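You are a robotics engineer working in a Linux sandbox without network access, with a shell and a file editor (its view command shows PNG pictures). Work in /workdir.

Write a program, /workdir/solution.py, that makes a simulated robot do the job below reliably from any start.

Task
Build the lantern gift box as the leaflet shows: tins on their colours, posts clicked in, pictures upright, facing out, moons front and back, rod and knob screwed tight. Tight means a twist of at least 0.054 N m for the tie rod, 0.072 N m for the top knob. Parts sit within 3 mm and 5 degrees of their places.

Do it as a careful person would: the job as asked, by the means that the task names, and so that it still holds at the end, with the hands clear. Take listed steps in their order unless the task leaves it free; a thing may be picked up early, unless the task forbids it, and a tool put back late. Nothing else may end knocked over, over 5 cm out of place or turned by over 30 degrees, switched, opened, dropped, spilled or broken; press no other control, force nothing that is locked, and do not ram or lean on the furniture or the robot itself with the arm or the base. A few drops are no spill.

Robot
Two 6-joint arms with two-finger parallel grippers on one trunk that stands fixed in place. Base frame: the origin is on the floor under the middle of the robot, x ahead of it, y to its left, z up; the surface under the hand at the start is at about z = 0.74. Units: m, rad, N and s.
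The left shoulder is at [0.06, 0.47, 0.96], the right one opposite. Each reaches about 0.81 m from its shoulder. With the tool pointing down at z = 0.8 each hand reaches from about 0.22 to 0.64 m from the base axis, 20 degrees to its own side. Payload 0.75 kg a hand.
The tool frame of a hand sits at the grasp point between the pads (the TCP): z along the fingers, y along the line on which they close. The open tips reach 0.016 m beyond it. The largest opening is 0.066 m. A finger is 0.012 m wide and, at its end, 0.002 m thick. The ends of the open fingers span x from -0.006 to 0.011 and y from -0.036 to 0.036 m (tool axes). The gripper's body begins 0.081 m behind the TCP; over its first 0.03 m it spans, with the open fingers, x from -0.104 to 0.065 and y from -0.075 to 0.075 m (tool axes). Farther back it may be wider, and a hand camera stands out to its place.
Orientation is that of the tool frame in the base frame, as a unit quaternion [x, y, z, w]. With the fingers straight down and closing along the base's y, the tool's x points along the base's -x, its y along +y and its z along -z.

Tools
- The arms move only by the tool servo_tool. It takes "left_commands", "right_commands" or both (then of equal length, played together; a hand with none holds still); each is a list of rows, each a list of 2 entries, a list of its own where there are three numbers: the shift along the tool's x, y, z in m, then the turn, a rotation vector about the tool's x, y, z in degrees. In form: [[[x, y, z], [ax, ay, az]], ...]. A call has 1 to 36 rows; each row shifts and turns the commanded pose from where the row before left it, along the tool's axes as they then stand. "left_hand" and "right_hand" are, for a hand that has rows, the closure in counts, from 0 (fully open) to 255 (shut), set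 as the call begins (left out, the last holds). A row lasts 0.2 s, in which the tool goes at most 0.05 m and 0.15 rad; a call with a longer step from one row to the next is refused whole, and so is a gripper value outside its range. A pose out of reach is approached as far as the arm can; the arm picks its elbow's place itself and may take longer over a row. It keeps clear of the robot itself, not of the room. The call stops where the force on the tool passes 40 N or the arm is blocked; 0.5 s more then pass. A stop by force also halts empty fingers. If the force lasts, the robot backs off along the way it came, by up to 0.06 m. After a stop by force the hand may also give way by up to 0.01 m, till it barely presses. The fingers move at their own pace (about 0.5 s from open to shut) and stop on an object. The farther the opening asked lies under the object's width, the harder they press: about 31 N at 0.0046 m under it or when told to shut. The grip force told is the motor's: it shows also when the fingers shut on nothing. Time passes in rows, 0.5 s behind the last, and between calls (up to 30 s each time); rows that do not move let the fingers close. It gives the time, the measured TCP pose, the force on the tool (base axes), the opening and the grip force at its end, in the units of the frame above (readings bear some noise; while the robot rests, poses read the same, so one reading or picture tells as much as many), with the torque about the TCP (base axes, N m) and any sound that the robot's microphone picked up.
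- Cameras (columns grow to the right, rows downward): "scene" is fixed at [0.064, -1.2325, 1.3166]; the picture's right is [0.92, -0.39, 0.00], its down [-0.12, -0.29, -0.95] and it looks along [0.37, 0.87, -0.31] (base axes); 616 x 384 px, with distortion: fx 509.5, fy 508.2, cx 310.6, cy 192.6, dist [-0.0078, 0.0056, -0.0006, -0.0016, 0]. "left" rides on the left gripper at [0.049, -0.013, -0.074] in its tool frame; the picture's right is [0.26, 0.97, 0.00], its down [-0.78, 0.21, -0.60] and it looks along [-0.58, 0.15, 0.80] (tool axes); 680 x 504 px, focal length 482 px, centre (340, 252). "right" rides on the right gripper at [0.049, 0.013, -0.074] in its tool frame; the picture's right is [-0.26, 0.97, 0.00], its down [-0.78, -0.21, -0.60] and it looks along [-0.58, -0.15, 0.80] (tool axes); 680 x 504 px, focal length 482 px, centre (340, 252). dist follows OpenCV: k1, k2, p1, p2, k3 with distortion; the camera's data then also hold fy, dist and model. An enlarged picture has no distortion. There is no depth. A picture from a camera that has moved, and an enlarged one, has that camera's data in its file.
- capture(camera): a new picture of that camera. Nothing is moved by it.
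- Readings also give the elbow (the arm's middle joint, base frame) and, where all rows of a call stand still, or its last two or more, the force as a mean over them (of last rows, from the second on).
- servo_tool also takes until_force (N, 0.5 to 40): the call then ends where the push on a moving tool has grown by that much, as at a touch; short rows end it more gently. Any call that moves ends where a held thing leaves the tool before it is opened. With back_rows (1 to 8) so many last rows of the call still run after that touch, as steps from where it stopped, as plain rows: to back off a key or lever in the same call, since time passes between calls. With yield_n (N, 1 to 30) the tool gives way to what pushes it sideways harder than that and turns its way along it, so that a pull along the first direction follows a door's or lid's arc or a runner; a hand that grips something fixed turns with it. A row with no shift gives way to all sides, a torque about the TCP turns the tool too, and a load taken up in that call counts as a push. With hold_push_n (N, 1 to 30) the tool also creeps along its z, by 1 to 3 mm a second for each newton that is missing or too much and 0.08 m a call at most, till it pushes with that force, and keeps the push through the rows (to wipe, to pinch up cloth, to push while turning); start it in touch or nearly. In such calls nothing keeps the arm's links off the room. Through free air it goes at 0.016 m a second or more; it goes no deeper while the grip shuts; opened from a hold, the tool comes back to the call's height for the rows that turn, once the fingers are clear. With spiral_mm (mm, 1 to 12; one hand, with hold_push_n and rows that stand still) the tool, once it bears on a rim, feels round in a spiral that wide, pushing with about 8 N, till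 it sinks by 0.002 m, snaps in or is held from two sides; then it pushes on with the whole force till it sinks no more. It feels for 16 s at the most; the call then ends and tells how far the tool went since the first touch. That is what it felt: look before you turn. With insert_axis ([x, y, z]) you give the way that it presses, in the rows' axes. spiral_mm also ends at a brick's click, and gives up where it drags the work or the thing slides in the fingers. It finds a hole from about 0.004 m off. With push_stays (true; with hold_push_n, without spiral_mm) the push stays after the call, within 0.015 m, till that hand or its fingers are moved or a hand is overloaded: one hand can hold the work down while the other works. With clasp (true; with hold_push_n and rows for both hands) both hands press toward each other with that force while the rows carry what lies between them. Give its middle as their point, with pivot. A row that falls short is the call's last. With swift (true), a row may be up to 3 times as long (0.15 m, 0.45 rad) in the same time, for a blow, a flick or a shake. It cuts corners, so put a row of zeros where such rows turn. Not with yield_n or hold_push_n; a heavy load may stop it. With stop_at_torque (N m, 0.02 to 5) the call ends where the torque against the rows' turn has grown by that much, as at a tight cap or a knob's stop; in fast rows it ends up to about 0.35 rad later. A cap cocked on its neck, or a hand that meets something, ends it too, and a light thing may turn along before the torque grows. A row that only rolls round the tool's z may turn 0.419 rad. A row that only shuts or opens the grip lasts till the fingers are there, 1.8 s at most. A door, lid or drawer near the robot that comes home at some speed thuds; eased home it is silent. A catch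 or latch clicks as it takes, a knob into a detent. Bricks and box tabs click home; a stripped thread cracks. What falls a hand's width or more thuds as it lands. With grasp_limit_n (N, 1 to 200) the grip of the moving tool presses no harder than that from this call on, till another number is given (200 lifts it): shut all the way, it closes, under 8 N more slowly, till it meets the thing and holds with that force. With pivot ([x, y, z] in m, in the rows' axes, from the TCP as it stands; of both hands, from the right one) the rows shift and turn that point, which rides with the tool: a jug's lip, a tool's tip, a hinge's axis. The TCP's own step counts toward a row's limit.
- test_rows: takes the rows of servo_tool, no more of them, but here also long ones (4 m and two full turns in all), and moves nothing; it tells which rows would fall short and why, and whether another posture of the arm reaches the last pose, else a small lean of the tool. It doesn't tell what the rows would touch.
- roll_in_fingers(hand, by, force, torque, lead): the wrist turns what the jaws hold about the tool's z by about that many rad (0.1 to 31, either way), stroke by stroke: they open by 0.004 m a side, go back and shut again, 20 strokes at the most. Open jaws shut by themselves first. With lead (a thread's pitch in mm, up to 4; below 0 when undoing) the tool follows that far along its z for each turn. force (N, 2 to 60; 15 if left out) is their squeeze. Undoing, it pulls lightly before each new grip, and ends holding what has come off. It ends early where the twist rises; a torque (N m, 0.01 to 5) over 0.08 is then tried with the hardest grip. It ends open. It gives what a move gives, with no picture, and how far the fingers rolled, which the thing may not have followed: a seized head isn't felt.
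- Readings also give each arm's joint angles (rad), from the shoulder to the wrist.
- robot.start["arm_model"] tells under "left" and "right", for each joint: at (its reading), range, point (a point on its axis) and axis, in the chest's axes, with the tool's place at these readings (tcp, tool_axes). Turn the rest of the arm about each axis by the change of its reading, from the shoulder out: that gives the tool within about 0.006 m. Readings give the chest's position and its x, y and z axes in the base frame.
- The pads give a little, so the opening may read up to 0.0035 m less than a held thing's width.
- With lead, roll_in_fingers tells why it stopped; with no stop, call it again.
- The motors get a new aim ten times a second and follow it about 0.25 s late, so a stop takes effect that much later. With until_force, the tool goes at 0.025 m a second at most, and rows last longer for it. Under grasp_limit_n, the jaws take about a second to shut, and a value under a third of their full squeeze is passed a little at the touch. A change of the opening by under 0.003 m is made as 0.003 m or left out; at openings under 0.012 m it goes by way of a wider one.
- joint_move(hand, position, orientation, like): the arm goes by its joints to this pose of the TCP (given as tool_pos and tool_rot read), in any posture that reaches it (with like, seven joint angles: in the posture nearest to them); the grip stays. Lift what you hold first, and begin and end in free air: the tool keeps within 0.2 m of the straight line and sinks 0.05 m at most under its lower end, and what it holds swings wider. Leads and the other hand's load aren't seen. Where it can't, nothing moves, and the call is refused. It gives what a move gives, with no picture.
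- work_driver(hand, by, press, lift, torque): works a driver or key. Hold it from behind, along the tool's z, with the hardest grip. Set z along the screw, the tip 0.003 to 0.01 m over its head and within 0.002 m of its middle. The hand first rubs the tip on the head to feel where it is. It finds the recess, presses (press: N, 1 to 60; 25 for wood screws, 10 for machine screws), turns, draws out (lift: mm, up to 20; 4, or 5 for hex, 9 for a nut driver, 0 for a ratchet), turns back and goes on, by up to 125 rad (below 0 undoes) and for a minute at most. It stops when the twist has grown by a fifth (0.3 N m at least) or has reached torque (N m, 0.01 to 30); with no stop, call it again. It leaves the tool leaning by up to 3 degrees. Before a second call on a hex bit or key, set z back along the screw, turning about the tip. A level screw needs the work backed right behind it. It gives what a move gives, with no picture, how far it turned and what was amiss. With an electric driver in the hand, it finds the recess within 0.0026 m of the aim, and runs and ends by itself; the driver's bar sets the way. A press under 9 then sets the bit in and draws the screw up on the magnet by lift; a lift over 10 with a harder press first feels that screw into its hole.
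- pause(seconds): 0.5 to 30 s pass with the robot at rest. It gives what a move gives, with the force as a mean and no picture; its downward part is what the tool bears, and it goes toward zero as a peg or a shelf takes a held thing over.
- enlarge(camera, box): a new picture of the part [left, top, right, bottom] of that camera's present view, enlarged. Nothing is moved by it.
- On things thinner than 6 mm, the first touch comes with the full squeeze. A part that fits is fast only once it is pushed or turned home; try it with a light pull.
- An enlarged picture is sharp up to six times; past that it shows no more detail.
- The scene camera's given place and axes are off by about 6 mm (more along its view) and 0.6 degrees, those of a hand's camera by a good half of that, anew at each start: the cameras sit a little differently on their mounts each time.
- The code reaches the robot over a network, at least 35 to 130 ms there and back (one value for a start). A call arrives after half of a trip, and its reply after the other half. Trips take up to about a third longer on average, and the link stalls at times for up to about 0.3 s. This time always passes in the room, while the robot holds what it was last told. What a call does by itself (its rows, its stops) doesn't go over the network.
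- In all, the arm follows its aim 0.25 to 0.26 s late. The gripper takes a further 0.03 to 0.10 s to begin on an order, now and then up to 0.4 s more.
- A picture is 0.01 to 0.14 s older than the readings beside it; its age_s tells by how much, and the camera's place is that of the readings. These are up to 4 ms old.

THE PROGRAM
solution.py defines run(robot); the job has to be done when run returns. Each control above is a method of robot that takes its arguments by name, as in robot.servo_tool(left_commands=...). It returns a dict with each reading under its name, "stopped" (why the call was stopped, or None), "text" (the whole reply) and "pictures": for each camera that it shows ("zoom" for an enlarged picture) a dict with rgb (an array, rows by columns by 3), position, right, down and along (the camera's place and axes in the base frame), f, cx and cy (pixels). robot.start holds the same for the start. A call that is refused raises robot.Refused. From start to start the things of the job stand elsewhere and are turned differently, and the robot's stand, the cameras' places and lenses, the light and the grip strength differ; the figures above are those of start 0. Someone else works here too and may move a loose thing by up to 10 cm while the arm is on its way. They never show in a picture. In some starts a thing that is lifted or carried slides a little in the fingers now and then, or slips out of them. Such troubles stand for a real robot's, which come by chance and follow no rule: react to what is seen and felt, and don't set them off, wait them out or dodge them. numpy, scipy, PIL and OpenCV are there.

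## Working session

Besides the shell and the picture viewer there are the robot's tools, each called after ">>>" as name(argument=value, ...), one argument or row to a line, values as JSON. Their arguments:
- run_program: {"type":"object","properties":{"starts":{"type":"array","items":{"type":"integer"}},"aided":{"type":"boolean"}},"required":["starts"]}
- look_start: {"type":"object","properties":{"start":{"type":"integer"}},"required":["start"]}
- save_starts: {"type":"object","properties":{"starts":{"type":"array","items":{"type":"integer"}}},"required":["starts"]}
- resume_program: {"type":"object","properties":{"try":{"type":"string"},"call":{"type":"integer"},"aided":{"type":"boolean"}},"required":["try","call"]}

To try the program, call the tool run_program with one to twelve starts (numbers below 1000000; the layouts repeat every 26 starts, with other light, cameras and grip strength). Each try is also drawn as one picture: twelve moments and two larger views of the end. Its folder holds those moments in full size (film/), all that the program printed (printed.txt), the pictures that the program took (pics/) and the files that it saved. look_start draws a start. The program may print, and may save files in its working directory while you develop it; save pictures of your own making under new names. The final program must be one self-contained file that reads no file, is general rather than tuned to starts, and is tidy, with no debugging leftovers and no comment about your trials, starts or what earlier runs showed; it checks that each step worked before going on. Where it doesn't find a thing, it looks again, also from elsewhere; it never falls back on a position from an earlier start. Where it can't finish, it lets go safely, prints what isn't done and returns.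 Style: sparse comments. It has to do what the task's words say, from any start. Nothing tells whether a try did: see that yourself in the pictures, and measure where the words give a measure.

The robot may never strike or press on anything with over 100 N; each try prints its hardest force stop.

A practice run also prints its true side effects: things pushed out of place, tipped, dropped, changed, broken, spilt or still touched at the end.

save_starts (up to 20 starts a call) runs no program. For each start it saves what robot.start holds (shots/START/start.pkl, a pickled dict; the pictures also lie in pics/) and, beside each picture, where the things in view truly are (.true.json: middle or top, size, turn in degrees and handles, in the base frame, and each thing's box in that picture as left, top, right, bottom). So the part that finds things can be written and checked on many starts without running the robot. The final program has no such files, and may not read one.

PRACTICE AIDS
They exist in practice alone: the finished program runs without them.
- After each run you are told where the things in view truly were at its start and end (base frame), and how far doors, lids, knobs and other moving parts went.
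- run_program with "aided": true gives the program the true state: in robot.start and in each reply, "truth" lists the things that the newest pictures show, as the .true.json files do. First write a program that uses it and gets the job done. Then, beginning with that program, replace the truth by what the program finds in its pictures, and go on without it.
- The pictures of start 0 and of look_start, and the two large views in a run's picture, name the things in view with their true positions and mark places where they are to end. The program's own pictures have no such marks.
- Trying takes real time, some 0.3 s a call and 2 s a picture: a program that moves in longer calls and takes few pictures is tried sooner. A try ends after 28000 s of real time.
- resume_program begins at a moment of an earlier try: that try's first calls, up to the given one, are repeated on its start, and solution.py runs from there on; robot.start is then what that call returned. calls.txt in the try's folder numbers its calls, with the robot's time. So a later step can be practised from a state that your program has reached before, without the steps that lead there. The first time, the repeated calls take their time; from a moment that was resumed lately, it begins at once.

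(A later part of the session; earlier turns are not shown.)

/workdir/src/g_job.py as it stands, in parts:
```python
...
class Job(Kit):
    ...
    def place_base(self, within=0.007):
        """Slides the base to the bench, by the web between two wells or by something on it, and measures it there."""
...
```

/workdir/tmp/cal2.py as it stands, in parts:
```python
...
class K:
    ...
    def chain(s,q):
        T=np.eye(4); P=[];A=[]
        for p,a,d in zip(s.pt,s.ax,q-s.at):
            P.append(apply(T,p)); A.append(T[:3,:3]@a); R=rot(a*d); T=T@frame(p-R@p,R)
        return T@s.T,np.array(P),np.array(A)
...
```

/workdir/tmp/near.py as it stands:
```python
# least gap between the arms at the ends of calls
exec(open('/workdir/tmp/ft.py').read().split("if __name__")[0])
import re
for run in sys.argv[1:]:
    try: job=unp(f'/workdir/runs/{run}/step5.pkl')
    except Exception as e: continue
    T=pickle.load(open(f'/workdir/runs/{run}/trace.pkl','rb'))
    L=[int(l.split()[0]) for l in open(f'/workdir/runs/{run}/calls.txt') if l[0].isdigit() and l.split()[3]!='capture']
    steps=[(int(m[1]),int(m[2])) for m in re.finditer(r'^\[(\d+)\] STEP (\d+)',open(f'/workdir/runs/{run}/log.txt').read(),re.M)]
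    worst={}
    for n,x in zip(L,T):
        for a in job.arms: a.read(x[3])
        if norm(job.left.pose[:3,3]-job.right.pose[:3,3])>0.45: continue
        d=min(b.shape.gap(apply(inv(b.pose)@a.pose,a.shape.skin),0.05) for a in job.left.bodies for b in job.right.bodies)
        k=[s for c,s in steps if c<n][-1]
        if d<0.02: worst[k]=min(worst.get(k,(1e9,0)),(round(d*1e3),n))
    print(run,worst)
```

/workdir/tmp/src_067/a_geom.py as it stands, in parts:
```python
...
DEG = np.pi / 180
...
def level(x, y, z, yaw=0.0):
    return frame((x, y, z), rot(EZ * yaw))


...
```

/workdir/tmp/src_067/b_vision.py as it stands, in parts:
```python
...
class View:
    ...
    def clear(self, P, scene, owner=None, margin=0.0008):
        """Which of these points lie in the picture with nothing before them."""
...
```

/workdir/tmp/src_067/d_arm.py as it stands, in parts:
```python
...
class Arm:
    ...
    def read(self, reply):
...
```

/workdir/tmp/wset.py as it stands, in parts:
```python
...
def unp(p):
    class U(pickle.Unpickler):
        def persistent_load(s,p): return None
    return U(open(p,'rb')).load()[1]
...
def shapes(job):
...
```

>>> run_program(
  starts=[127,128,129,130,131,132,133,134,135,136,137,138],
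  aided=false,
)

```text
start 127: the program ran to its end; ended at 1870 s after 956 calls; force stops 0; side effects: none; picture: runs/068_start127/film.png
truly, at the start (base frame, m): lantern base middle [0.627, -0.129, 0.76], turned 173.0 degrees; tea tin middle [0.455, 0.126, 0.799], turned -90.0 degrees; tea tin middle [0.455, 0.262, 0.799], turned -90.0 degrees; tea tin middle [0.455, 0.058, 0.799], turned -90.0 degrees; tea tin middle [0.455, 0.194, 0.799], turned -90.0 degrees; moon panel middle [0.61, 0.228, 0.815], turned -90.0 degrees; blossom panel middle [0.61, 0.092, 0.815], turned -90.0 degrees; moon panel middle [0.673, 0.228, 0.815], turned -90.0 degrees; blossom panel middle [0.673, 0.092, 0.815], turned -90.0 degrees; large roof middle [0.64, -0.345, 0.775], turned -90.0 degrees; small roof middle [0.47, -0.303, 0.766], turned -90.0 degrees; corner post middle [0.53, 0.212, 0.825], turned -90.0 degrees; corner post middle [0.53, 0.16, 0.825], turned -90.0 degrees; corner post middle [0.53, 0.108, 0.825], turned -90.0 degrees; corner post middle [0.53, 0.056, 0.825], turned -90.0 degrees; tie rod middle [0.53, 0.264, 0.852], turned -90.0 degrees
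truly, at the end (base frame, m): lantern base middle [0.276, 0.008, 0.76], turned 179.0 degrees; moon panel middle [0.276, -0.057, 0.836], turned -1.0 degrees; moon panel middle [0.277, 0.075, 0.836], turned 179.0 degrees; blossom panel middle [0.21, 0.009, 0.836], turned -91.0 degrees; large roof middle [0.276, 0.008, 0.92], turned 0.0 degrees; small roof middle [0.276, 0.008, 0.958], turned -1.0 degrees; corner post middle [0.209, -0.057, 0.83], turned 89.0 degrees; corner post middle [0.341, -0.058, 0.83], turned -91.0 degrees; corner post middle [0.211, 0.075, 0.83], turned -90.0 degrees; corner post middle [0.343, 0.074, 0.83], turned 179.0 degrees; top knob middle [0.276, 0.009, 0.994], turned 79.0 degrees; orange t-shirt middle [0.471, 0.618, 0.776], its own corners (two of the hem, then the upper outer ends) [[0.475, 0.539, 0.745], [0.467, 0.611, 0.745], [0.569, 0.667, 0.745], [0.394, 0.563, 0.745]], the middle of its top edge [0.493, 0.702, 0.749], 20% lying open; garment tub middle [0.48, 0.615, 0.782], turned 0.0 degrees; roof board middle [0.575, -0.345, 0.747], turned -90.0 degrees

start 128: the program ran to its end; ended at 1829 s after 929 calls; force stops 0; side effects: none; picture: runs/068_start128/film.png
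truly, at the start (base frame, m): lantern base middle [0.518, -0.015, 0.76], turned -179.0 degrees; tea tin middle [0.457, 0.209, 0.799], turned -84.0 degrees; tea tin middle [0.443, 0.344, 0.799], turned -84.0 degrees; tea tin middle [0.464, 0.142, 0.799], turned -84.0 degrees; tea tin middle [0.45, 0.277, 0.799], turned -84.0 degrees; moon panel middle [0.601, 0.326, 0.815], turned -84.0 degrees; blossom panel middle [0.615, 0.191, 0.815], turned -84.0 degrees; moon panel middle [0.664, 0.333, 0.815], turned -84.0 degrees; blossom panel middle [0.677, 0.197, 0.815], turned -84.0 degrees; large roof middle [0.627, -0.274, 0.775], turned -95.0 degrees; small roof middle [0.438, -0.198, 0.766], turned -141.0 degrees; corner post middle [0.523, 0.302, 0.825], turned -84.0 degrees; corner post middle [0.528, 0.251, 0.825], turned -84.0 degrees; corner post middle [0.534, 0.199, 0.825], turned -84.0 degrees; corner post middle [0.539, 0.147, 0.825], turned -84.0 degrees; tie rod middle [0.518, 0.354, 0.852], turned -84.0 degrees
truly, at the end (base frame, m): lantern base middle [0.28, 0.001, 0.76], turned 178.0 degrees; moon panel middle [0.278, -0.066, 0.836], turned -2.0 degrees; moon panel middle [0.282, 0.067, 0.836], turned 178.0 degrees; large roof middle [0.28, 0.001, 0.92], turned -1.0 degrees; small roof middle [0.28, 0.001, 0.958], turned -91.0 degrees; corner post middle [0.212, -0.064, 0.83], turned 88.0 degrees; corner post middle [0.344, -0.067, 0.83], turned -91.0 degrees; corner post middle [0.215, 0.068, 0.83], turned -91.0 degrees; corner post middle [0.347, 0.065, 0.83], turned -92.0 degrees; top knob middle [0.279, 0.001, 0.994], turned -35.0 degrees; lantern parts stand middle [0.545, 0.25, 0.753], turned -78.0 degrees; roof board middle [0.562,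 -0.269, 0.747], turned -95.0 degrees

start 129: the program ran to its end; ended at 1826 s after 903 calls; force stops 0; side effects: lb roof1 is still touched; picture: runs/068_start129/film.png
truly, at the start (base frame, m): lantern base middle [0.621, -0.116, 0.76], turned -13.0 degrees; tea tin middle [0.456, 0.126, 0.799], turned -89.0 degrees; tea tin middle [0.454, 0.262, 0.799], turned -89.0 degrees; tea tin middle [0.456, 0.058, 0.799], turned -89.0 degrees; tea tin middle [0.455, 0.194, 0.799], turned -89.0 degrees; moon panel middle [0.61, 0.23, 0.815], turned -89.0 degrees; blossom panel middle [0.611, 0.094, 0.815], turned -89.0 degrees; moon panel middle [0.672, 0.231, 0.815], turned -89.0 degrees; blossom panel middle [0.674, 0.095, 0.815], turned -89.0 degrees; large roof middle [0.64, -0.345, 0.775], turned -90.0 degrees; small roof middle [0.43, -0.325, 0.766], turned 100.0 degrees; corner post middle [0.53, 0.213, 0.825], turned -89.0 degrees; corner post middle [0.53, 0.161, 0.825], turned -89.0 degrees; corner post middle [0.531, 0.109, 0.825], turned -89.0 degrees; corner post middle [0.531, 0.057, 0.825], turned -89.0 degrees; tie rod middle [0.529, 0.265, 0.852], turned -89.0 degrees
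truly, at the end (base frame, m): lantern base middle [0.286, 0.006, 0.76], turned -4.0 degrees; moon panel middle [0.282, -0.06, 0.836], turned -4.0 degrees; blossom panel middle [0.221, 0.011, 0.836], turned -94.0 degrees; large roof middle [0.286, 0.005, 0.92], turned -4.0 degrees; small roof middle [0.081, 0.02, 0.85], turned 176.0 degrees; corner post middle [0.216, -0.055, 0.83], turned 86.0 degrees; corner post middle [0.348, -0.064, 0.83], turned -93.0 degrees; corner post middle [0.225, 0.076, 0.83], turned -94.0 degrees; tie rod middle [0.286, 0.006, 0.879], turned -64.0 degrees; top knob middle [0.486, -0.487, 0.754], turned 110.0 degrees; orange t-shirt middle [0.471, 0.618, 0.776], its own corners (two of the hem, then the upper outer ends) [[0.475, 0.539, 0.745], [0.467, 0.611, 0.745], [0.569, 0.667, 0.745], [0.394, 0.563, 0.745]], the middle of its top edge [0.493, 0.702, 0.749], 20% lying open; garment tub middle [0.48, 0.615, 0.782], turned 0.0 degrees; roof board middle [0.575, -0.345, 0.747], turned -90.0 degrees
Stopped because a roof is nowhere to be seen. Not done: the small roof, the top knob, putting the rack back.

start 130: the program ran to its end; ended at 1754 s after 836 calls; force stops 0; side effects: none; picture: runs/068_start130/film.png
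truly, at the start (base frame, m): lantern base middle [0.548, -0.01, 0.76], turned -102.0 degrees; tea tin middle [0.447, 0.214, 0.799], turned -90.0 degrees; tea tin middle [0.447, 0.35, 0.799], turned -90.0 degrees; tea tin middle [0.447, 0.146, 0.799], turned -90.0 degrees; tea tin middle [0.447, 0.282, 0.799], turned -90.0 degrees; moon panel middle [0.602, 0.316, 0.815], turned -90.0 degrees; blossom panel middle [0.602, 0.18, 0.815], turned -90.0 degrees; moon panel middle [0.664, 0.316, 0.815], turned -90.0 degrees; blossom panel middle [0.665, 0.18, 0.815], turned -90.0 degrees; large roof middle [0.635, -0.305, 0.775], turned -91.0 degrees; small roof middle [0.428, -0.205, 0.766], turned 127.0 degrees; corner post middle [0.522, 0.3, 0.825], turned -90.0 degrees; corner post middle [0.522, 0.248, 0.825], turned -90.0 degrees; corner post middle [0.522, 0.196, 0.825], turned -90.0 degrees; corner post middle [0.522, 0.144, 0.825], turned -90.0 degrees; tie rod middle [0.522, 0.352, 0.852], turned -90.0 degrees
truly, at the end (base frame, m): lantern base middle [0.281, 0.002, 0.76], turned -90.0 degrees; blossom panel middle [0.28, -0.064, 0.836], turned -1.0 degrees; blossom panel middle [0.281, 0.068, 0.836], turned 180.0 degrees; large roof middle [0.28, 0.002, 0.92], turned 0.0 degrees; small roof middle [0.28, 0.002, 0.958], turned 180.0 degrees; corner post middle [0.214, -0.064, 0.83], turned 90.0 degrees; corner post middle [0.346, -0.065, 0.83], turned 90.0 degrees; corner post middle [0.347, 0.067, 0.83], turned -90.0 degrees; top knob middle [0.281, 0.002, 0.994], turned -24.0 degrees; lantern parts stand middle [0.55, 0.247, 0.753], turned -89.0 degrees

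start 131: the program ran to its end; ended at 124 s after 70 calls; force stops 0; side effects: none; picture: runs/068_start131/film.png
truly, at the start (base frame, m): lantern base middle [0.52, -0.028, 0.76], turned -99.0 degrees; tea tin middle [0.462, 0.219, 0.799], turned -88.0 degrees; tea tin middle [0.457, 0.355, 0.799], turned -88.0 degrees; tea tin middle [0.465, 0.151, 0.799], turned -88.0 degrees; tea tin middle [0.46, 0.287, 0.799], turned -88.0 degrees; moon panel middle [0.613, 0.327, 0.815], turned -88.0 degrees; blossom panel middle [0.619, 0.192, 0.815], turned -88.0 degrees; moon panel middle [0.676, 0.33, 0.815], turned -88.0 degrees; blossom panel middle [0.681, 0.194, 0.815], turned -88.0 degrees; large roof middle [0.624, -0.258, 0.775], turned -91.0 degrees; small roof middle [0.454, -0.204, 0.766], turned -7.0 degrees; corner post middle [0.534, 0.308, 0.825], turned -88.0 degrees; corner post middle [0.536, 0.256, 0.825], turned -88.0 degrees; corner post middle [0.538, 0.204, 0.825], turned -88.0 degrees; corner post middle [0.54, 0.152, 0.825], turned -88.0 degrees; tie rod middle [0.532, 0.36, 0.852], turned -88.0 degrees
truly, at the end (base frame, m): lantern base middle [0.617, -0.014, 0.76], turned -84.0 degrees; tea tin middle [0.462, 0.219, 0.799], turned -88.0 degrees; tea tin middle [0.465, 0.151, 0.799], turned -88.0 degrees; tea tin middle [0.46, 0.287, 0.799], turned -88.0 degrees; moon panel middle [0.613, 0.327, 0.815], turned -88.0 degrees; blossom panel middle [0.619, 0.192, 0.815], turned -88.0 degrees; moon panel middle [0.676, 0.33, 0.815], turned -88.0 degrees; blossom panel middle [0.681, 0.194, 0.815], turned -88.0 degrees; large roof middle [0.624, -0.258, 0.775], turned -91.0 degrees; small roof middle [0.454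, -0.204, 0.766], turned -7.0 degrees; corner post middle [0.536, 0.256, 0.825], turned -88.0 degrees; corner post middle [0.538, 0.204, 0.825], turned -88.0 degrees; corner post middle [0.54, 0.152, 0.825], turned -88.0 degrees; top knob middle [0.458, -0.325, 0.767], turned -91.0 degrees; lantern parts stand middle [0.566, 0.257, 0.753], turned -88.0 degrees
Stopped because the base is out of reach. Not done: the base, the orange tin, the green tin, the purple tin, the white tin, post 1, post 2, post 3, post 4, the tie rod, panel 1, panel 2, panel 3, panel 4, the large roof, the small roof, the top knob, putting the rack back.

start 132: the program ran to its end; ended at 1855 s after 958 calls; force stops 0; side effects: none; picture: runs/068_start132/film.png
truly, at the start (base frame, m): lantern base middle [0.49, -0.017, 0.76], turned 10.0 degrees; tea tin middle [0.464, 0.228, 0.799], turned -85.0 degrees; tea tin middle [0.452, 0.364, 0.799], turned -85.0 degrees; tea tin middle [0.471, 0.161, 0.799], turned -85.0 degrees; tea tin middle [0.458, 0.296, 0.799], turned -85.0 degrees; moon panel middle [0.609, 0.345, 0.815], turned -85.0 degrees; blossom panel middle [0.622, 0.209, 0.815], turned -85.0 degrees; moon panel middle [0.672, 0.351, 0.815], turned -85.0 degrees; blossom panel middle [0.684, 0.215, 0.815], turned -85.0 degrees; large roof middle [0.64, -0.245, 0.775], turned -90.0 degrees; small roof middle [0.448, -0.253, 0.766], turned 6.0 degrees; corner post middle [0.531, 0.321, 0.825], turned -85.0 degrees; corner post middle [0.536, 0.269, 0.825], turned -85.0 degrees; corner post middle [0.541, 0.218, 0.825], turned -85.0 degrees; corner post middle [0.546, 0.166, 0.825], turned -85.0 degrees; tie rod middle [0.526, 0.373, 0.852], turned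 -85.0 degrees
truly, at the end (base frame, m): lantern base middle [0.277, 0.0, 0.76], turned -1.0 degrees; moon panel middle [0.277, -0.066, 0.836], turned -1.0 degrees; blossom panel middle [0.211, 0.001, 0.836], turned -91.0 degrees; large roof middle [0.277, 0.0, 0.92], turned 0.0 degrees; small roof middle [0.278, 0.001, 0.958], turned 90.0 degrees; corner post middle [0.211, -0.065, 0.83], turned 90.0 degrees; corner post middle [0.343, -0.067, 0.83], turned 90.0 degrees; corner post middle [0.212, 0.067, 0.83], turned -91.0 degrees; corner post middle [0.344, 0.065, 0.83], turned -90.0 degrees; top knob middle [0.277, 0.0, 0.994], turned 81.0 degrees; lantern parts stand middle [0.564, 0.273, 0.753], turned -84.0 degrees

start 133: the program ran to its end; ended at 1773 s after 895 calls; force stops 0; side effects: none; picture: runs/068_start133/film.png
truly, at the start (base frame, m): lantern base middle [0.481, -0.016, 0.76], turned 88.0 degrees; tea tin middle [0.452, 0.211, 0.799], turned -90.0 degrees; tea tin middle [0.453, 0.347, 0.799], turned -90.0 degrees; tea tin middle [0.452, 0.143, 0.799], turned -90.0 degrees; tea tin middle [0.452, 0.279, 0.799], turned -90.0 degrees; moon panel middle [0.608, 0.312, 0.815], turned -90.0 degrees; blossom panel middle [0.607, 0.176, 0.815], turned -90.0 degrees; moon panel middle [0.67, 0.312, 0.815], turned -90.0 degrees; blossom panel middle [0.67, 0.176, 0.815], turned -90.0 degrees; large roof middle [0.63, -0.24, 0.775], turned -89.0 degrees; small roof middle [0.459, -0.203, 0.766], turned -89.0 degrees; corner post middle [0.528, 0.296, 0.825], turned -90.0 degrees; corner post middle [0.527, 0.244, 0.825], turned -90.0 degrees; corner post middle [0.527, 0.192, 0.825], turned -90.0 degrees; corner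 post middle [0.527, 0.14, 0.825], turned -90.0 degrees; tie rod middle [0.528, 0.348, 0.852], turned -90.0 degrees
truly, at the end (base frame, m): lantern base middle [0.286, 0.004, 0.76], turned 90.0 degrees; blossom panel middle [0.287, -0.062, 0.836], turned 0.0 degrees; moon panel middle [0.22, 0.004, 0.836], turned -90.0 degrees; blossom panel middle [0.287, 0.07, 0.836], turned 180.0 degrees; large roof middle [0.286, 0.004, 0.92], turned 0.0 degrees; small roof middle [0.286, 0.003, 0.958], turned 0.0 degrees; corner post middle [0.22, -0.062, 0.83], turned 90.0 degrees; corner post middle [0.352, -0.062, 0.83], turned 90.0 degrees; corner post middle [0.221, 0.07, 0.83], turned -91.0 degrees; corner post middle [0.353, 0.07, 0.83], turned -91.0 degrees; top knob middle [0.287, 0.004, 0.994], turned 49.0 degrees; lantern parts stand middle [0.554, 0.248, 0.753], turned -88.0 degrees; roof board middle [0.565, -0.245, 0.747], turned -88.0 degrees

start 134: the program ran to its end; ended at 1942 s after 939 calls; force stops 0; side effects: none; picture: runs/068_start134/film.png
truly, at the start (base frame, m): lantern base middle [0.49, -0.005, 0.76], turned -169.0 degrees; tea tin middle [0.445, 0.22, 0.799], turned -87.0 degrees; tea tin middle [0.438, 0.355, 0.799], turned -87.0 degrees; tea tin middle [0.449, 0.152, 0.799], turned -87.0 degrees; tea tin middle [0.442, 0.287, 0.799], turned -87.0 degrees; moon panel middle [0.594, 0.33, 0.815], turned -87.0 degrees; blossom panel middle [0.602, 0.195, 0.815], turned -87.0 degrees; moon panel middle [0.657, 0.334, 0.815], turned -87.0 degrees; blossom panel middle [0.665, 0.198, 0.815], turned -87.0 degrees; large roof middle [0.632, -0.247, 0.775], turned -91.0 degrees; small roof middle [0.444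, -0.188, 0.766], turned -79.0 degrees; corner post middle [0.515, 0.31, 0.825], turned -87.0 degrees; corner post middle [0.518, 0.258, 0.825], turned -87.0 degrees; corner post middle [0.521, 0.206, 0.825], turned -87.0 degrees; corner post middle [0.524, 0.154, 0.825], turned -87.0 degrees; tie rod middle [0.512, 0.362, 0.852], turned -87.0 degrees
truly, at the end (base frame, m): lantern base middle [0.286, -0.004, 0.76], turned 179.0 degrees; moon panel middle [0.285, -0.07, 0.836], turned -2.0 degrees; moon panel middle [0.288, 0.062, 0.836], turned 178.0 degrees; blossom panel middle [0.219, -0.002, 0.836], turned -91.0 degrees; large roof middle [0.285, -0.005, 0.92], turned -2.0 degrees; small roof middle [0.285, -0.005, 0.958], turned -2.0 degrees; corner post middle [0.218, -0.069, 0.83], turned 89.0 degrees; corner post middle [0.35, -0.072, 0.83], turned 89.0 degrees; corner post middle [0.221, 0.063, 0.83], turned -92.0 degrees; corner post middle [0.353, 0.06, 0.83], turned -90.0 degrees; top knob middle [0.286, -0.004, 0.994], turned 86.0 degrees; lantern parts stand middle [0.542, 0.252, 0.753], turned -81.0 degrees

start 135: the program ran to its end; ended at 1909 s after 976 calls; force stops 0; side effects: none; picture: runs/068_start135/film.png
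truly, at the start (base frame, m): lantern base middle [0.53, 0.003, 0.76], turned -87.0 degrees; tea tin middle [0.443, 0.215, 0.799], turned -89.0 degrees; tea tin middle [0.441, 0.351, 0.799], turned -89.0 degrees; tea tin middle [0.444, 0.147, 0.799], turned -89.0 degrees; tea tin middle [0.442, 0.283, 0.799], turned -89.0 degrees; moon panel middle [0.597, 0.319, 0.815], turned -89.0 degrees; blossom panel middle [0.599, 0.183, 0.815], turned -89.0 degrees; moon panel middle [0.659, 0.32, 0.815], turned -89.0 degrees; blossom panel middle [0.661, 0.184, 0.815], turned -89.0 degrees; large roof middle [0.629, -0.247, 0.775], turned -89.0 degrees; small roof middle [0.446, -0.189, 0.766], turned 146.0 degrees; corner post middle [0.517, 0.302, 0.825], turned -89.0 degrees; corner post middle [0.518, 0.25, 0.825], turned -89.0 degrees; corner post middle [0.518, 0.198, 0.825], turned -89.0 degrees; corner post middle [0.519, 0.146, 0.825], turned -89.0 degrees; tie rod middle [0.516, 0.354, 0.852], turned -89.0 degrees
truly, at the end (base frame, m): lantern base middle [0.277, 0.0, 0.76], turned -91.0 degrees; blossom panel middle [0.277, -0.065, 0.836], turned -1.0 degrees; blossom panel middle [0.278, 0.067, 0.836], turned 179.0 degrees; large roof middle [0.277, 0.0, 0.92], turned 0.0 degrees; small roof middle [0.277, 0.0, 0.958], turned 180.0 degrees; corner post middle [0.211, -0.065, 0.83], turned 90.0 degrees; corner post middle [0.343, -0.066, 0.83], turned 89.0 degrees; corner post middle [0.212, 0.067, 0.83], turned -90.0 degrees; corner post middle [0.344, 0.066, 0.83], turned -90.0 degrees; top knob middle [0.277, 0.0, 0.994], turned 123.0 degrees; lantern parts stand middle [0.539, 0.247, 0.753], turned -82.0 degrees

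start 136: the program ran to its end; ended at 1778 s after 878 calls; force stops 0; side effects: none; picture: runs/068_start136/film.png
truly, at the start (base frame, m): lantern base middle [0.529, -0.109, 0.76], turned -172.0 degrees; tea tin middle [0.462, 0.116, 0.799], turned -87.0 degrees; tea tin middle [0.456, 0.251, 0.799], turned -87.0 degrees; tea tin middle [0.465, 0.048, 0.799], turned -87.0 degrees; tea tin middle [0.459, 0.184, 0.799], turned -87.0 degrees; moon panel middle [0.612, 0.225, 0.815], turned -87.0 degrees; blossom panel middle [0.618, 0.089, 0.815], turned -87.0 degrees; moon panel middle [0.675, 0.228, 0.815], turned -87.0 degrees; blossom panel middle [0.681, 0.092, 0.815], turned -87.0 degrees; large roof middle [0.64, -0.345, 0.775], turned -90.0 degrees; small roof middle [0.438, -0.314, 0.766], turned 117.0 degrees; corner post middle [0.533, 0.205, 0.825], turned -87.0 degrees; corner post middle [0.535, 0.153, 0.825], turned -87.0 degrees; corner post middle [0.538, 0.101, 0.825], turned -87.0 degrees; corner post middle [0.54, 0.049, 0.825], turned -87.0 degrees; tie rod middle [0.53, 0.257, 0.852], turned -87.0 degrees
truly, at the end (base frame, m): lantern base middle [0.279, 0.0, 0.76], turned -179.0 degrees; moon panel middle [0.28, -0.065, 0.836], turned 1.0 degrees; moon panel middle [0.278, 0.067, 0.836], turned -179.0 degrees; blossom panel middle [0.213, 0.0, 0.836], turned -89.0 degrees; large roof middle [0.279, 0.0, 0.92], turned 2.0 degrees; small roof middle [0.279, 0.0, 0.958], turned -178.0 degrees; corner post middle [0.215, -0.067, 0.83], turned 92.0 degrees; corner post middle [0.347, -0.064, 0.83], turned -179.0 degrees; corner post middle [0.212, 0.065, 0.83], turned -179.0 degrees; corner post middle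 [0.344, 0.068, 0.83], turned 180.0 degrees; top knob middle [0.279, 0.001, 0.994], turned 35.0 degrees; orange t-shirt middle [0.47, 0.618, 0.776], its own corners (two of the hem, then the upper outer ends) [[0.475, 0.539, 0.745], [0.467, 0.611, 0.745], [0.569, 0.668, 0.745], [0.394, 0.563, 0.745]], the middle of its top edge [0.493, 0.702, 0.749], 20% lying open; garment tub middle [0.48, 0.615, 0.782], turned 0.0 degrees; roof board middle [0.575, -0.345, 0.747], turned -90.0 degrees

start 137: the program ran to its end; ended at 1829 s after 909 calls; force stops 0; side effects: none; picture: runs/068_start137/film.png
truly, at the start (base frame, m): lantern base middle [0.556, -0.121, 0.76], turned -3.0 degrees; tea tin middle [0.451, 0.116, 0.799], turned -87.0 degrees; tea tin middle [0.444, 0.252, 0.799], turned -87.0 degrees; tea tin middle [0.454, 0.048, 0.799], turned -87.0 degrees; tea tin middle [0.447, 0.184, 0.799], turned -87.0 degrees; moon panel middle [0.601, 0.225, 0.815], turned -87.0 degrees; blossom panel middle [0.607, 0.089, 0.815], turned -87.0 degrees; moon panel middle [0.663, 0.228, 0.815], turned -87.0 degrees; blossom panel middle [0.67, 0.092, 0.815], turned -87.0 degrees; large roof middle [0.624, -0.365, 0.775], turned -84.0 degrees; small roof middle [0.451, -0.34, 0.766], turned -84.0 degrees; corner post middle [0.521, 0.205, 0.825], turned -87.0 degrees; corner post middle [0.524, 0.153, 0.825], turned -87.0 degrees; corner post middle [0.526, 0.101, 0.825], turned -87.0 degrees; corner post middle [0.529, 0.049, 0.825], turned -87.0 degrees; tie rod middle [0.519, 0.257, 0.852], turned -87.0 degrees
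truly, at the end (base frame, m): lantern base middle [0.281, 0.0, 0.76], turned 0.0 degrees; moon panel middle [0.281, -0.066, 0.836], turned 0.0 degrees; moon panel middle [0.281, 0.066, 0.836], turned 180.0 degrees; blossom panel middle [0.215, 0.0, 0.836], turned -90.0 degrees; large roof middle [0.281, 0.0, 0.92], turned 0.0 degrees; small roof middle [0.281, 0.0, 0.958], turned 0.0 degrees; corner post middle [0.215, -0.066, 0.83], turned 91.0 degrees; corner post middle [0.347, -0.066, 0.83], turned -179.0 degrees; corner post middle [0.216, 0.066, 0.83], turned -91.0 degrees; corner post middle [0.348, 0.066, 0.83], turned 180.0 degrees; top knob middle [0.281, 0.0, 0.994], turned 161.0 degrees; orange t-shirt middle [0.471, 0.618, 0.776], its own corners (two of the hem, then the upper outer ends) [[0.475, 0.539, 0.745], [0.467, 0.611, 0.745], [0.569, 0.667, 0.745], [0.394, 0.563, 0.745]], the middle of its top edge [0.493, 0.702, 0.749], 20% lying open; garment tub middle [0.48, 0.615, 0.782], turned 0.0 degrees; roof board middle [0.559, -0.372, 0.747], turned -84.0 degrees

start 138: the program ran to its end; ended at 2050 s after 1016 calls; force stops 0; side effects: none; picture: runs/068_start138/film.png
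truly, at the start (base frame, m): lantern base middle [0.543, -0.003, 0.76], turned -96.0 degrees; tea tin middle [0.449, 0.223, 0.799], turned -92.0 degrees; tea tin middle [0.454, 0.359, 0.799], turned -92.0 degrees; tea tin middle [0.446, 0.155, 0.799], turned -92.0 degrees; tea tin middle [0.451, 0.291, 0.799], turned -92.0 degrees; moon panel middle [0.608, 0.319, 0.815], turned -92.0 degrees; blossom panel middle [0.602, 0.183, 0.815], turned -92.0 degrees; moon panel middle [0.67, 0.316, 0.815], turned -92.0 degrees; blossom panel middle [0.665, 0.18, 0.815], turned -92.0 degrees; large roof middle [0.62, -0.26, 0.775], turned -100.0 degrees; small roof middle [0.46, -0.19, 0.766], turned -100.0 degrees; corner post middle [0.527, 0.306, 0.825], turned -92.0 degrees; corner post middle [0.525, 0.254, 0.825], turned -92.0 degrees; corner post middle [0.523, 0.202, 0.825], turned -92.0 degrees; corner post middle [0.521, 0.15, 0.825], turned -92.0 degrees; tie rod middle [0.529, 0.358, 0.852], turned -92.0 degrees
truly, at the end (base frame, m): lantern base middle [0.284, 0.002, 0.76], turned -90.0 degrees; blossom panel middle [0.284, -0.063, 0.836], turned 0.0 degrees; blossom panel middle [0.284, 0.069, 0.836], turned -180.0 degrees; large roof middle [0.283, 0.003, 0.92], turned 0.0 degrees; small roof middle [0.283, 0.003, 0.958], turned 0.0 degrees; corner post middle [0.218, -0.064, 0.83], turned 90.0 degrees; corner post middle [0.35, -0.063, 0.83], turned 90.0 degrees; corner post middle [0.217, 0.068, 0.83], turned -89.0 degrees; top knob middle [0.284, 0.002, 0.994], turned 154.0 degrees; roof board middle [0.556, -0.249, 0.747], turned -100.0 degrees; lantern parts stand middle [0.552, 0.256, 0.753], turned -91.0 degrees
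```

```bash
cd /workdir; cp -r src tmp/src_068; grep -E "RETRY|STOP" runs/068_*/log.txt | cut -c1-230; python tmp/near.py 068 2>&1 | tail -14; tail -45 runs/068_start131/log.txt | cut -c1-200
```

```text
runs/068_start127/log.txt:[61] RETRY the base isn't where it was ['place_base:2013', 'slide:1969', 'confirm:1667']
runs/068_start127/log.txt:[670] RETRY the large roof has slid in the fingers ['place_roof:2599', 'mind:2150']
runs/068_start128/log.txt:[608] RETRY the panel has slid in the fingers ['place_panel:2581', 'slot_panel:2422', 'mind:2150']
runs/068_start129/log.txt:[685]     right servo_tool STOP stopped in row 17 (right hand): the held thing left the tool; the commanded pose is now the measured one 
runs/068_start129/log.txt:[685] RETRY the small roof slipped from the fingers ['place_roof:2595', 'travel:1292', 'follow:991', 'send:967', 'call:958']
runs/068_start129/log.txt:[714] RETRY a roof is nowhere to be seen ['recover:2700', 'find_part:1704', 'find_roofs:1827']
runs/068_start129/log.txt:[737] RETRY a roof is nowhere to be seen ['recover:2700', 'find_part:1704', 'find_roofs:1827']
runs/068_start129/log.txt:[760] RETRY a roof is nowhere to be seen ['recover:2700', 'find_part:1704', 'find_roofs:1827']
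runs/068_start129/log.txt:[783] RETRY a roof is nowhere to be seen ['recover:2700', 'find_part:1704', 'find_roofs:1827']
runs/068_start129/log.txt:[806] RETRY a roof is nowhere to be seen ['recover:2700', 'find_part:1704', 'find_roofs:1827']
runs/068_start129/log.txt:[829] RETRY a roof is nowhere to be seen ['recover:2700', 'find_part:1704', 'find_roofs:1827']
runs/068_start129/log.txt:[852] RETRY a roof is nowhere to be seen ['recover:2700', 'find_part:1704', 'find_roofs:1827']
runs/068_start129/log.txt:[875] RETRY a roof is nowhere to be seen ['recover:2700', 'find_part:1704', 'find_roofs:1827']
runs/068_start129/log.txt:[898] RETRY a roof is nowhere to be seen ['recover:2700', 'find_part:1704', 'find_roofs:1827']
runs/068_start130/log.txt:[24] RETRY the base isn't where it was ['survey_base:1598', 'calibrate:1562']
runs/068_start131/log.txt:[24] RETRY the base isn't where it was ['survey_base:1598', 'calibrate:1562']
runs/068_start131/log.txt:[47] RETRY the base is out of reach ['place_base:2013', 'slide:1968', 'reach_for:1957']
runs/068_start131/log.txt:[49] RETRY the base is out of reach ['place_base:2013', 'slide:1968', 'reach_for:1957']
runs/068_start131/log.txt:[51] RETRY the base is out of reach ['place_base:2013', 'slide:1968', 'reach_for:1957']
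runs/068_start131/log.txt:[53] RETRY the base is out of reach ['place_base:2013', 'slide:1968', 'reach_for:1957']
runs/068_start131/log.txt:[55] RETRY the base is out of reach ['place_base:2013', 'slide:1968', 'reach_for:1957']
runs/068_start131/log.txt:[57] RETRY the base is out of reach ['place_base:2013', 'slide:1968', 'reach_for:1957']
runs/068_start131/log.txt:[59] RETRY the base is out of reach ['place_base:2013', 'slide:1968', 'reach_for:1957']
runs/068_start131/log.txt:[61] RETRY the base is out of reach ['place_base:2013', 'slide:1968', 'reach_for:1957']
runs/068_start131/log.txt:[63] RETRY the base is out of reach ['place_base:2013', 'slide:1968', 'reach_for:1957']
runs/068_start131/log.txt:[65] RETRY the base is out of reach ['place_base:2013', 'slide:1968', 'reach_for:1957']
runs/068_start134/log.txt:[65] RETRY the base isn't where it was ['place_base:2013', 'slide:1969', 'confirm:1667']
runs/068_start135/log.txt:[571] RETRY the panel has slid in the fingers ['place_panel:2581', 'slot_panel:2422', 'mind:2150']
runs/068_start137/log.txt:[250] RETRY the post isn't in its place ['place_post:2289', 'release:2197']
runs/068_start137/log.txt:[314] RETRY the post isn't in its place ['place_post:2289', 'release:2197']
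runs/068_start138/log.txt:[149] RETRY the tin has slid in the fingers ['place_tin:2260', 'lead_in:2232', 'mind:2150']
runs/068_start138/log.txt:[545] RETRY a panel sticks in its grooves ['place_panel:2581', 'slot_panel:2432']
runs/068_start138/log.txt:[588] RETRY the panel has slid in the fingers ['place_panel:2581', 'slot_panel:2422', 'mind:2150']
runs/068_start138/log.txt:[670] RETRY the panel has slid in the fingers ['place_panel:2581', 'slot_panel:2422', 'mind:2150']
[28]    candidate base 0.7 [ 0.64 -0.03  0.74] 95
[28]    sight right base 447 0.98 [-4.05  3.52  0.43  0.07  0.02  0.45]
[28]    viewpoint 0.86 False [[ 0.22  0.8  -0.56]
 [ 0.57 -0.27  0.94]]
[30]    sight right base 595 1.0 [ 0.13  0.38 -0.66  0.01 -0.05 -0.17]
[30]    viewpoint 0.88 False [[ 0.83 -0.01 -0.56]
 [ 0.38 -0.03  0.94]]
[32]    sight right base 594 0.99 [ 0.12  0.1   0.06  0.07 -0.03  0.02]
[32]    viewpoint 0.95 False [[ 0.71  0.62 -0.33]
 [ 0.46 -0.18  0.85]]
[34]    sight right base 581 0.98 [-0.19 -0.5  -0.05  0.04 -0.   -0.02]
[34]    viewpoint 0.94 False [[ 0.61  0.39 -0.69]
 [ 0.46 -0.14  0.97]]
[36]    sight right base 596 1.0 [ 0.18 -0.16 -0.23  0.   -0.07  0.03]
[36]    mount right [-3.74  1.31 -7.73  0.15 -0.11  0.23] (599, 0.9787581699346405) [16.2, 15.9, 15.9, 2.0, 16.1, 6.9, -2.2]
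[37]    tally ('orange', 'green', 'purple') [[0.1, 1.0, 0.0, 0.0], [0.75, 0.0, 0.0, 0.0], [0.0, 0.0, 0.0, 0.47]] [4. 4. 4. 4.]
[38]    viewpoint 0.91 False [[ 0.41 -0.67 -0.62]
 [ 0.48  0.22  1.  ]]
[40]    sight left base 525 0.98 [14.48 25.53  0.12  0.1   0.03  0.93]
[40]    viewpoint 0.84 False [[ 0.22 -0.75 -0.62]
 [ 0.53  0.28  1.01]]
[42]    sight left base 400 1.0 [-0.08 -0.64 -0.85  0.09  0.09 -0.03]
[43] SAVED step2 real 131
[43] STEP 2 finding the roofs
[43]    viewpoint 0.95 False [[ 0.71  0.1  -0.69]
 [ 0.24 -0.32  1.03]]
[45]    viewpoint 0.95 False [[ 0.67 -0.27 -0.69]
 [ 0.22 -0.25  1.03]]
[47]    candidate large roof 0.73 [ 0.63 -0.25  0.75] 0
[47]    roof large roof (452, 0.9436325678496869) [ 0.63 -0.25  0.75] -0.2587904860459124 [-0.03  0.21]
[47]    candidate small roof 0.67 [ 0.46 -0.2   0.75] 85
[47]    roof small roof (325, 0.8354755784061697) [ 0.46 -0.2   0.75] 83.81266025327282 [ 0.07 -0.07]
[47] SAVED step3 real 147
[47] STEP 3 the base
[47] RETRY the base is out of reach ['place_base:2013', 'slide:1968', 'reach_for:1957']
[49] RETRY the base is out of reach ['place_base:2013', 'slide:1968', 'reach_for:1957']
[51] RETRY the base is out of reach ['place_base:2013', 'slide:1968', 'reach_for:1957']
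[53] RETRY the base is out of reach ['place_base:2013', 'slide:1968', 'reach_for:1957']
[55] RETRY the base is out of reach ['place_base:2013', 'slide:1968', 'reach_for:1957']
[57] RETRY the base is out of reach ['place_base:2013', 'slide:1968', 'reach_for:1957']
[59] RETRY the base is out of reach ['place_base:2013', 'slide:1968', 'reach_for:1957']
[61] RETRY the base is out of reach ['place_base:2013', 'slide:1968', 'reach_for:1957']
[63] RETRY the base is out of reach ['place_base:2013', 'slide:1968', 'reach_for:1957']
[65] RETRY the base is out of reach ['place_base:2013', 'slide:1968', 'reach_for:1957']
[70] END real 168 [31. 15.] cpu 30
```

View /workdir/runs/068_start129/film.png

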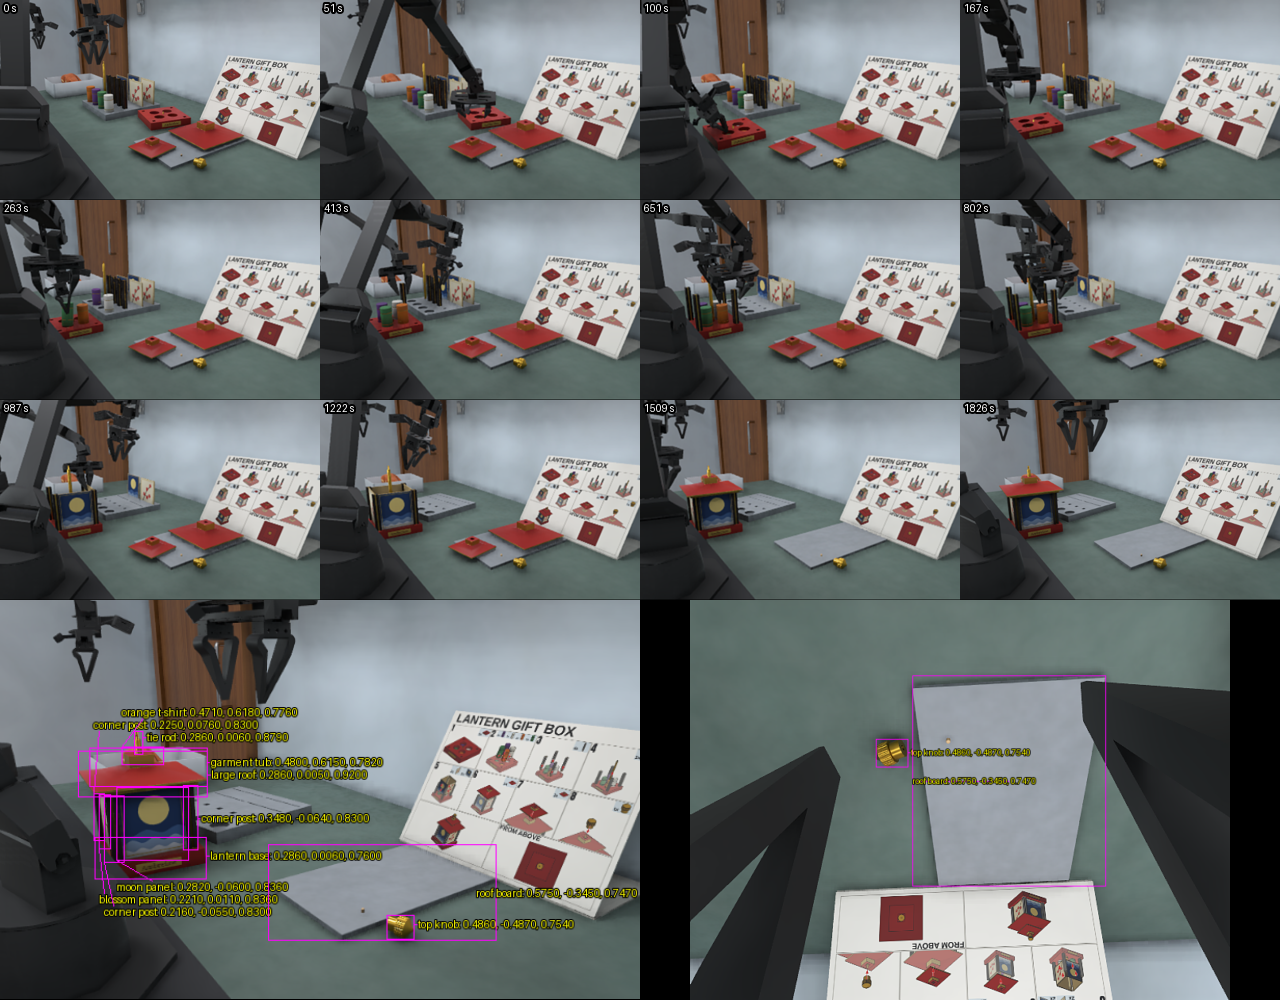

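```bash
cd /workdir && cat tmp/ft.py | head -40; sed -n 1,58p dev/dry.py
```

```text
# offline test of study() on recorded pictures: ft.py RUN STEP callA callB x y z
exec(open('/workdir/tmp/wset.py').read())
sys.path.insert(0,'/workdir/tmp')
def maps(run):
    d='/workdir/runs/'+run+'/'
    L=[l.split() for l in open(d+'calls.txt') if l[0].isdigit()]
    files=sorted((f for f in glob.glob(d+'pics/*.png') if not os.path.basename(f).startswith('000_')),key=lambda f:int(os.path.basename(f).split('_')[0]))
    T=pickle.load(open(d+'trace.pkl','rb')); P={}; R={}; i=k=0
    for w in L:
        n=int(w[0])
        if w[3]=='capture': P[n]=files[k]; k+=1; R[n]=T[i-1][3] if i else None
        else: i+=1; R[n]=T[i-1][3]
    return P,R
def kept(job,P,R,c):
    arm=job.left if 'left' in P[c] else job.right
    for a in job.arms: a.read(R[c])
    hand,camera=arm.ghost(arm.q)[:2]
    return View(pic(P[c]),camera,[hand])
if __name__=='__main__':
    note=print
    run,K=sys.argv[1],int(sys.argv[2]); job=unp(f'/workdir/runs/{run}/step{K}.pkl'); shapes(job); part=part_of(job,K)
    P,R=maps(run); part.attach(None); part.T=shifted(part.T,EZ*.035)
    if len(sys.argv)>5: part.T=level(*map(float,sys.argv[5:9]))
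    t=time.time(); print(job.study([kept(job,P,R,int(c)) for c in sys.argv[3:5]],part,part.T),time.time()-t)
    for n,f in enumerate(sorted(glob.glob('s*loose.jpg'))): os.rename(f,f'/workdir/tmp/l{run[-3:]}_{n}.jpg')
# kinematic dry run: python dev/dry.py LAYOUT...
import sys,os,glob,json,pickle,time,traceback
os.environ['OMP_NUM_THREADS']=os.environ['OPENBLAS_NUM_THREADS']='1'
os.makedirs('/workdir/tmp/dry%d'%os.getpid(),exist_ok=True); os.chdir('/workdir/tmp/dry%d'%os.getpid())
exec(compile(open(os.environ.get('SOL','/workdir/solution.py')).read(),'/workdir/solution.py','exec'))
class Mock:
    class Refused(Exception): pass
    def __init__(s,n):
        s.start=pickle.load(open(f'/workdir/shots/{n}/start.pkl','rb')); s.n=n
        s.chain={k:Chain(s.start,k) for k in('left','right')}
        s.q={k:np.array(s.start[k+'_joint angles'])[JOINTS] for k in s.chain}
        s.open={k:.066 for k in s.chain}; s.time=0; s.width=0.02
        T={}
        for f in glob.glob(f'/workdir/shots/{n}/pics/*.true.json'):
            d=json.load(open(f)); d=d if isinstance(d,list) else d.get('things',d)
            for t in d: T[(t['name'],tuple(t['centre']))]=t
        s.start['truth']=list(T.values())
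    def servo_tool(s,**a):
        for k in s.chain:
            if k+'_commands' in a:
                T=s.chain[k].pose(s.q[k])
                for d,r in a[k+'_commands']:
                    T=T@frame(d,rot(np.array(r)*DEG)); c=s.chain[k]
                    lim=c.limits; c.limits=lim+[-.2,.2]; q=c.solve(T,s.q[k][5],1.0); c.limits=lim
                    if q is not None: s.q[k]=q
                s.time+=.2*len(a[k+'_commands'])+.5
            if k+'_hand' in a: s.open[k]=(1-a[k+'_hand']/255)*.066 or s.width
        r={'stopped':None,'text':'heard: snap'}
        for k,c in s.chain.items():
            T=c.pose(s.q[k]); q7=np.zeros(7); q7[JOINTS]=s.q[k]
            r.update({k+'_tool_pos':T[:3,3],k+'_tool_rot':Rotation.from_matrix(T[:3,:3]).as_quat(),k+'_joint angles':q7,k+'_wrist_force':np.zeros(3),k+'_torque':np.zeros(3),k+'_opening':s.open[k]})
        return r
FRICTION*=1e-3
Chain.strain=lambda s,q,f,at=None:np.linalg.solve(s.jacobian(q,s.pose(q)[:3,3] if at is None else at),np.r_[f*[1e-4,1e-4,5e-4],0,0,0])
save=snap=lambda *a:None
Arm.capture=lambda s,keep=False:None
Kit.confirm=Kit.seated=lambda s,*a,**k:True
Cell.watch=Cell.measure_mount=lambda s,*a,**k:1.0
Cell.sight=lambda s,*a,**k:True
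Calibration.solve=lambda s:None
_grasp=Job.grasp
def grasp(s,arm,part,*a,**k):
    arm.robot.width=part.width-.0005
    return _grasp(s,arm,part,*a,**k)
Job.grasp=grasp
_slide=Job.slide
def slide(s,arms,body,*a):
    arms[0].robot.width=.017 if body is s.base else .025
    return _slide(s,arms,body,*a)
Job.slide=slide
def screw(s,arm,part,*a):
    arm.grip(part.width+.02)
    arm.roll(-2.7-arm.wound); arm.roll(2.7-arm.wound)
    arm.lift(part.shape.skin[:, 2].max() + 0.025 - part.grip[2, 3])
Job.screw=screw
def layout(job,robot):
    g=lambda n:truths(robot,n)
    b=g('lantern base')[0]; job.base.T=level(*b['centre'][:2],.742,b['yaw']*DEG)
```

```bash
cd /workdir && python - <<'E'
import glob,re
for f in sorted(glob.glob('runs/0[4-6]*/log.txt')):
    L=open(f).read().split('STEP 4')[0]
    c=re.findall(r'candidate base [\d.]+ \[(.*?)\] (-?\d+)',L)
    if 'RETRY the base' in L and c: print(f[5:-8],c[0],c[-1], len(re.findall('RETRY',L)))
E
cat > tmp/reach.py <<'E'
exec(open('/workdir/tmp/wset.py').read())
job=unp('/workdir/runs/068_start131/step3.pkl'); shapes(job)
note=lambda *a:None
print(job.right.chain.lengths, job.right.chain.back)
class Done(Exception): pass
def rest(arm): raise Done()
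job.rest=rest
R=[]
def note(*a):
    if 'hold' in a[0]: R.append(a)
for x,y in [(.617,-.014),(.63,0),(.65,0),(.65,-.05),(.64,.02),(.66,-.08)]:
    row=[]
    for yaw in range(0,90,15):
        job.base.T=level(x,y,.742,yaw*DEG); R.clear()
        try: job.place_base()
        except Done: a=R[0]; row.append(f"{a[1][0]}{np.round(np.arccos(-a[3][2])/DEG):.0f}:{a[4]}/{a[5]}")
        except NoGrip: row.append('----------')
    print(x,y,row,flush=True)
E
time python tmp/reach.py
```

```text
049_start57 ('0.52 0.   0.74', '5') (' 0.57 -0.04  0.74', '3') 8
053_start111 (' 0.56 -0.14  0.74', '0') (' 0.47 -0.09  0.74', '2') 1
056_start122 (' 0.52 -0.02  0.74', '0') (' 0.39 -0.01  0.74', '-1') 1
066_start102 (' 0.52 -0.03  0.74', '0') (' 0.38 -0.    0.74', '1') 1
067_start122 (' 0.51 -0.02  0.74', '0') ('0.48 0.01 0.74', '4') 1
068_start127 (' 0.64 -0.14  0.74', '80') (' 0.3  -0.19  0.74', '90') 1
068_start130 (' 0.55 -0.    0.74', '80') (' 0.49 -0.03  0.74', '78') 1
068_start131 (' 0.49 -0.02  0.74', '80') (' 0.64 -0.03  0.74', '95') 11
068_start134 (' 0.49 -0.02  0.74', '10') (' 0.37 -0.    0.74', '4') 1
(0.3058527913882756, 0.2999906831886617) [-0.  -0.  -0.2]
0.617 -0.014 ['----------', '----------', '----------', '----------', '----------', '----------']
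0.63 0 ['----------', '----------', '----------', '----------', '----------', '----------']
0.65 0 ['----------', '----------', '----------', '----------', '----------', '----------']
0.65 -0.05 ['----------', '----------', '----------', '----------', '----------', '----------']
0.64 0.02 ['----------', '----------', '----------', '----------', '----------', '----------']
0.66 -0.08 ['----------', '----------', '----------', '----------', '----------', '----------']
real	0m8.689s
user	0m8.641s
sys	0m0.028s
```

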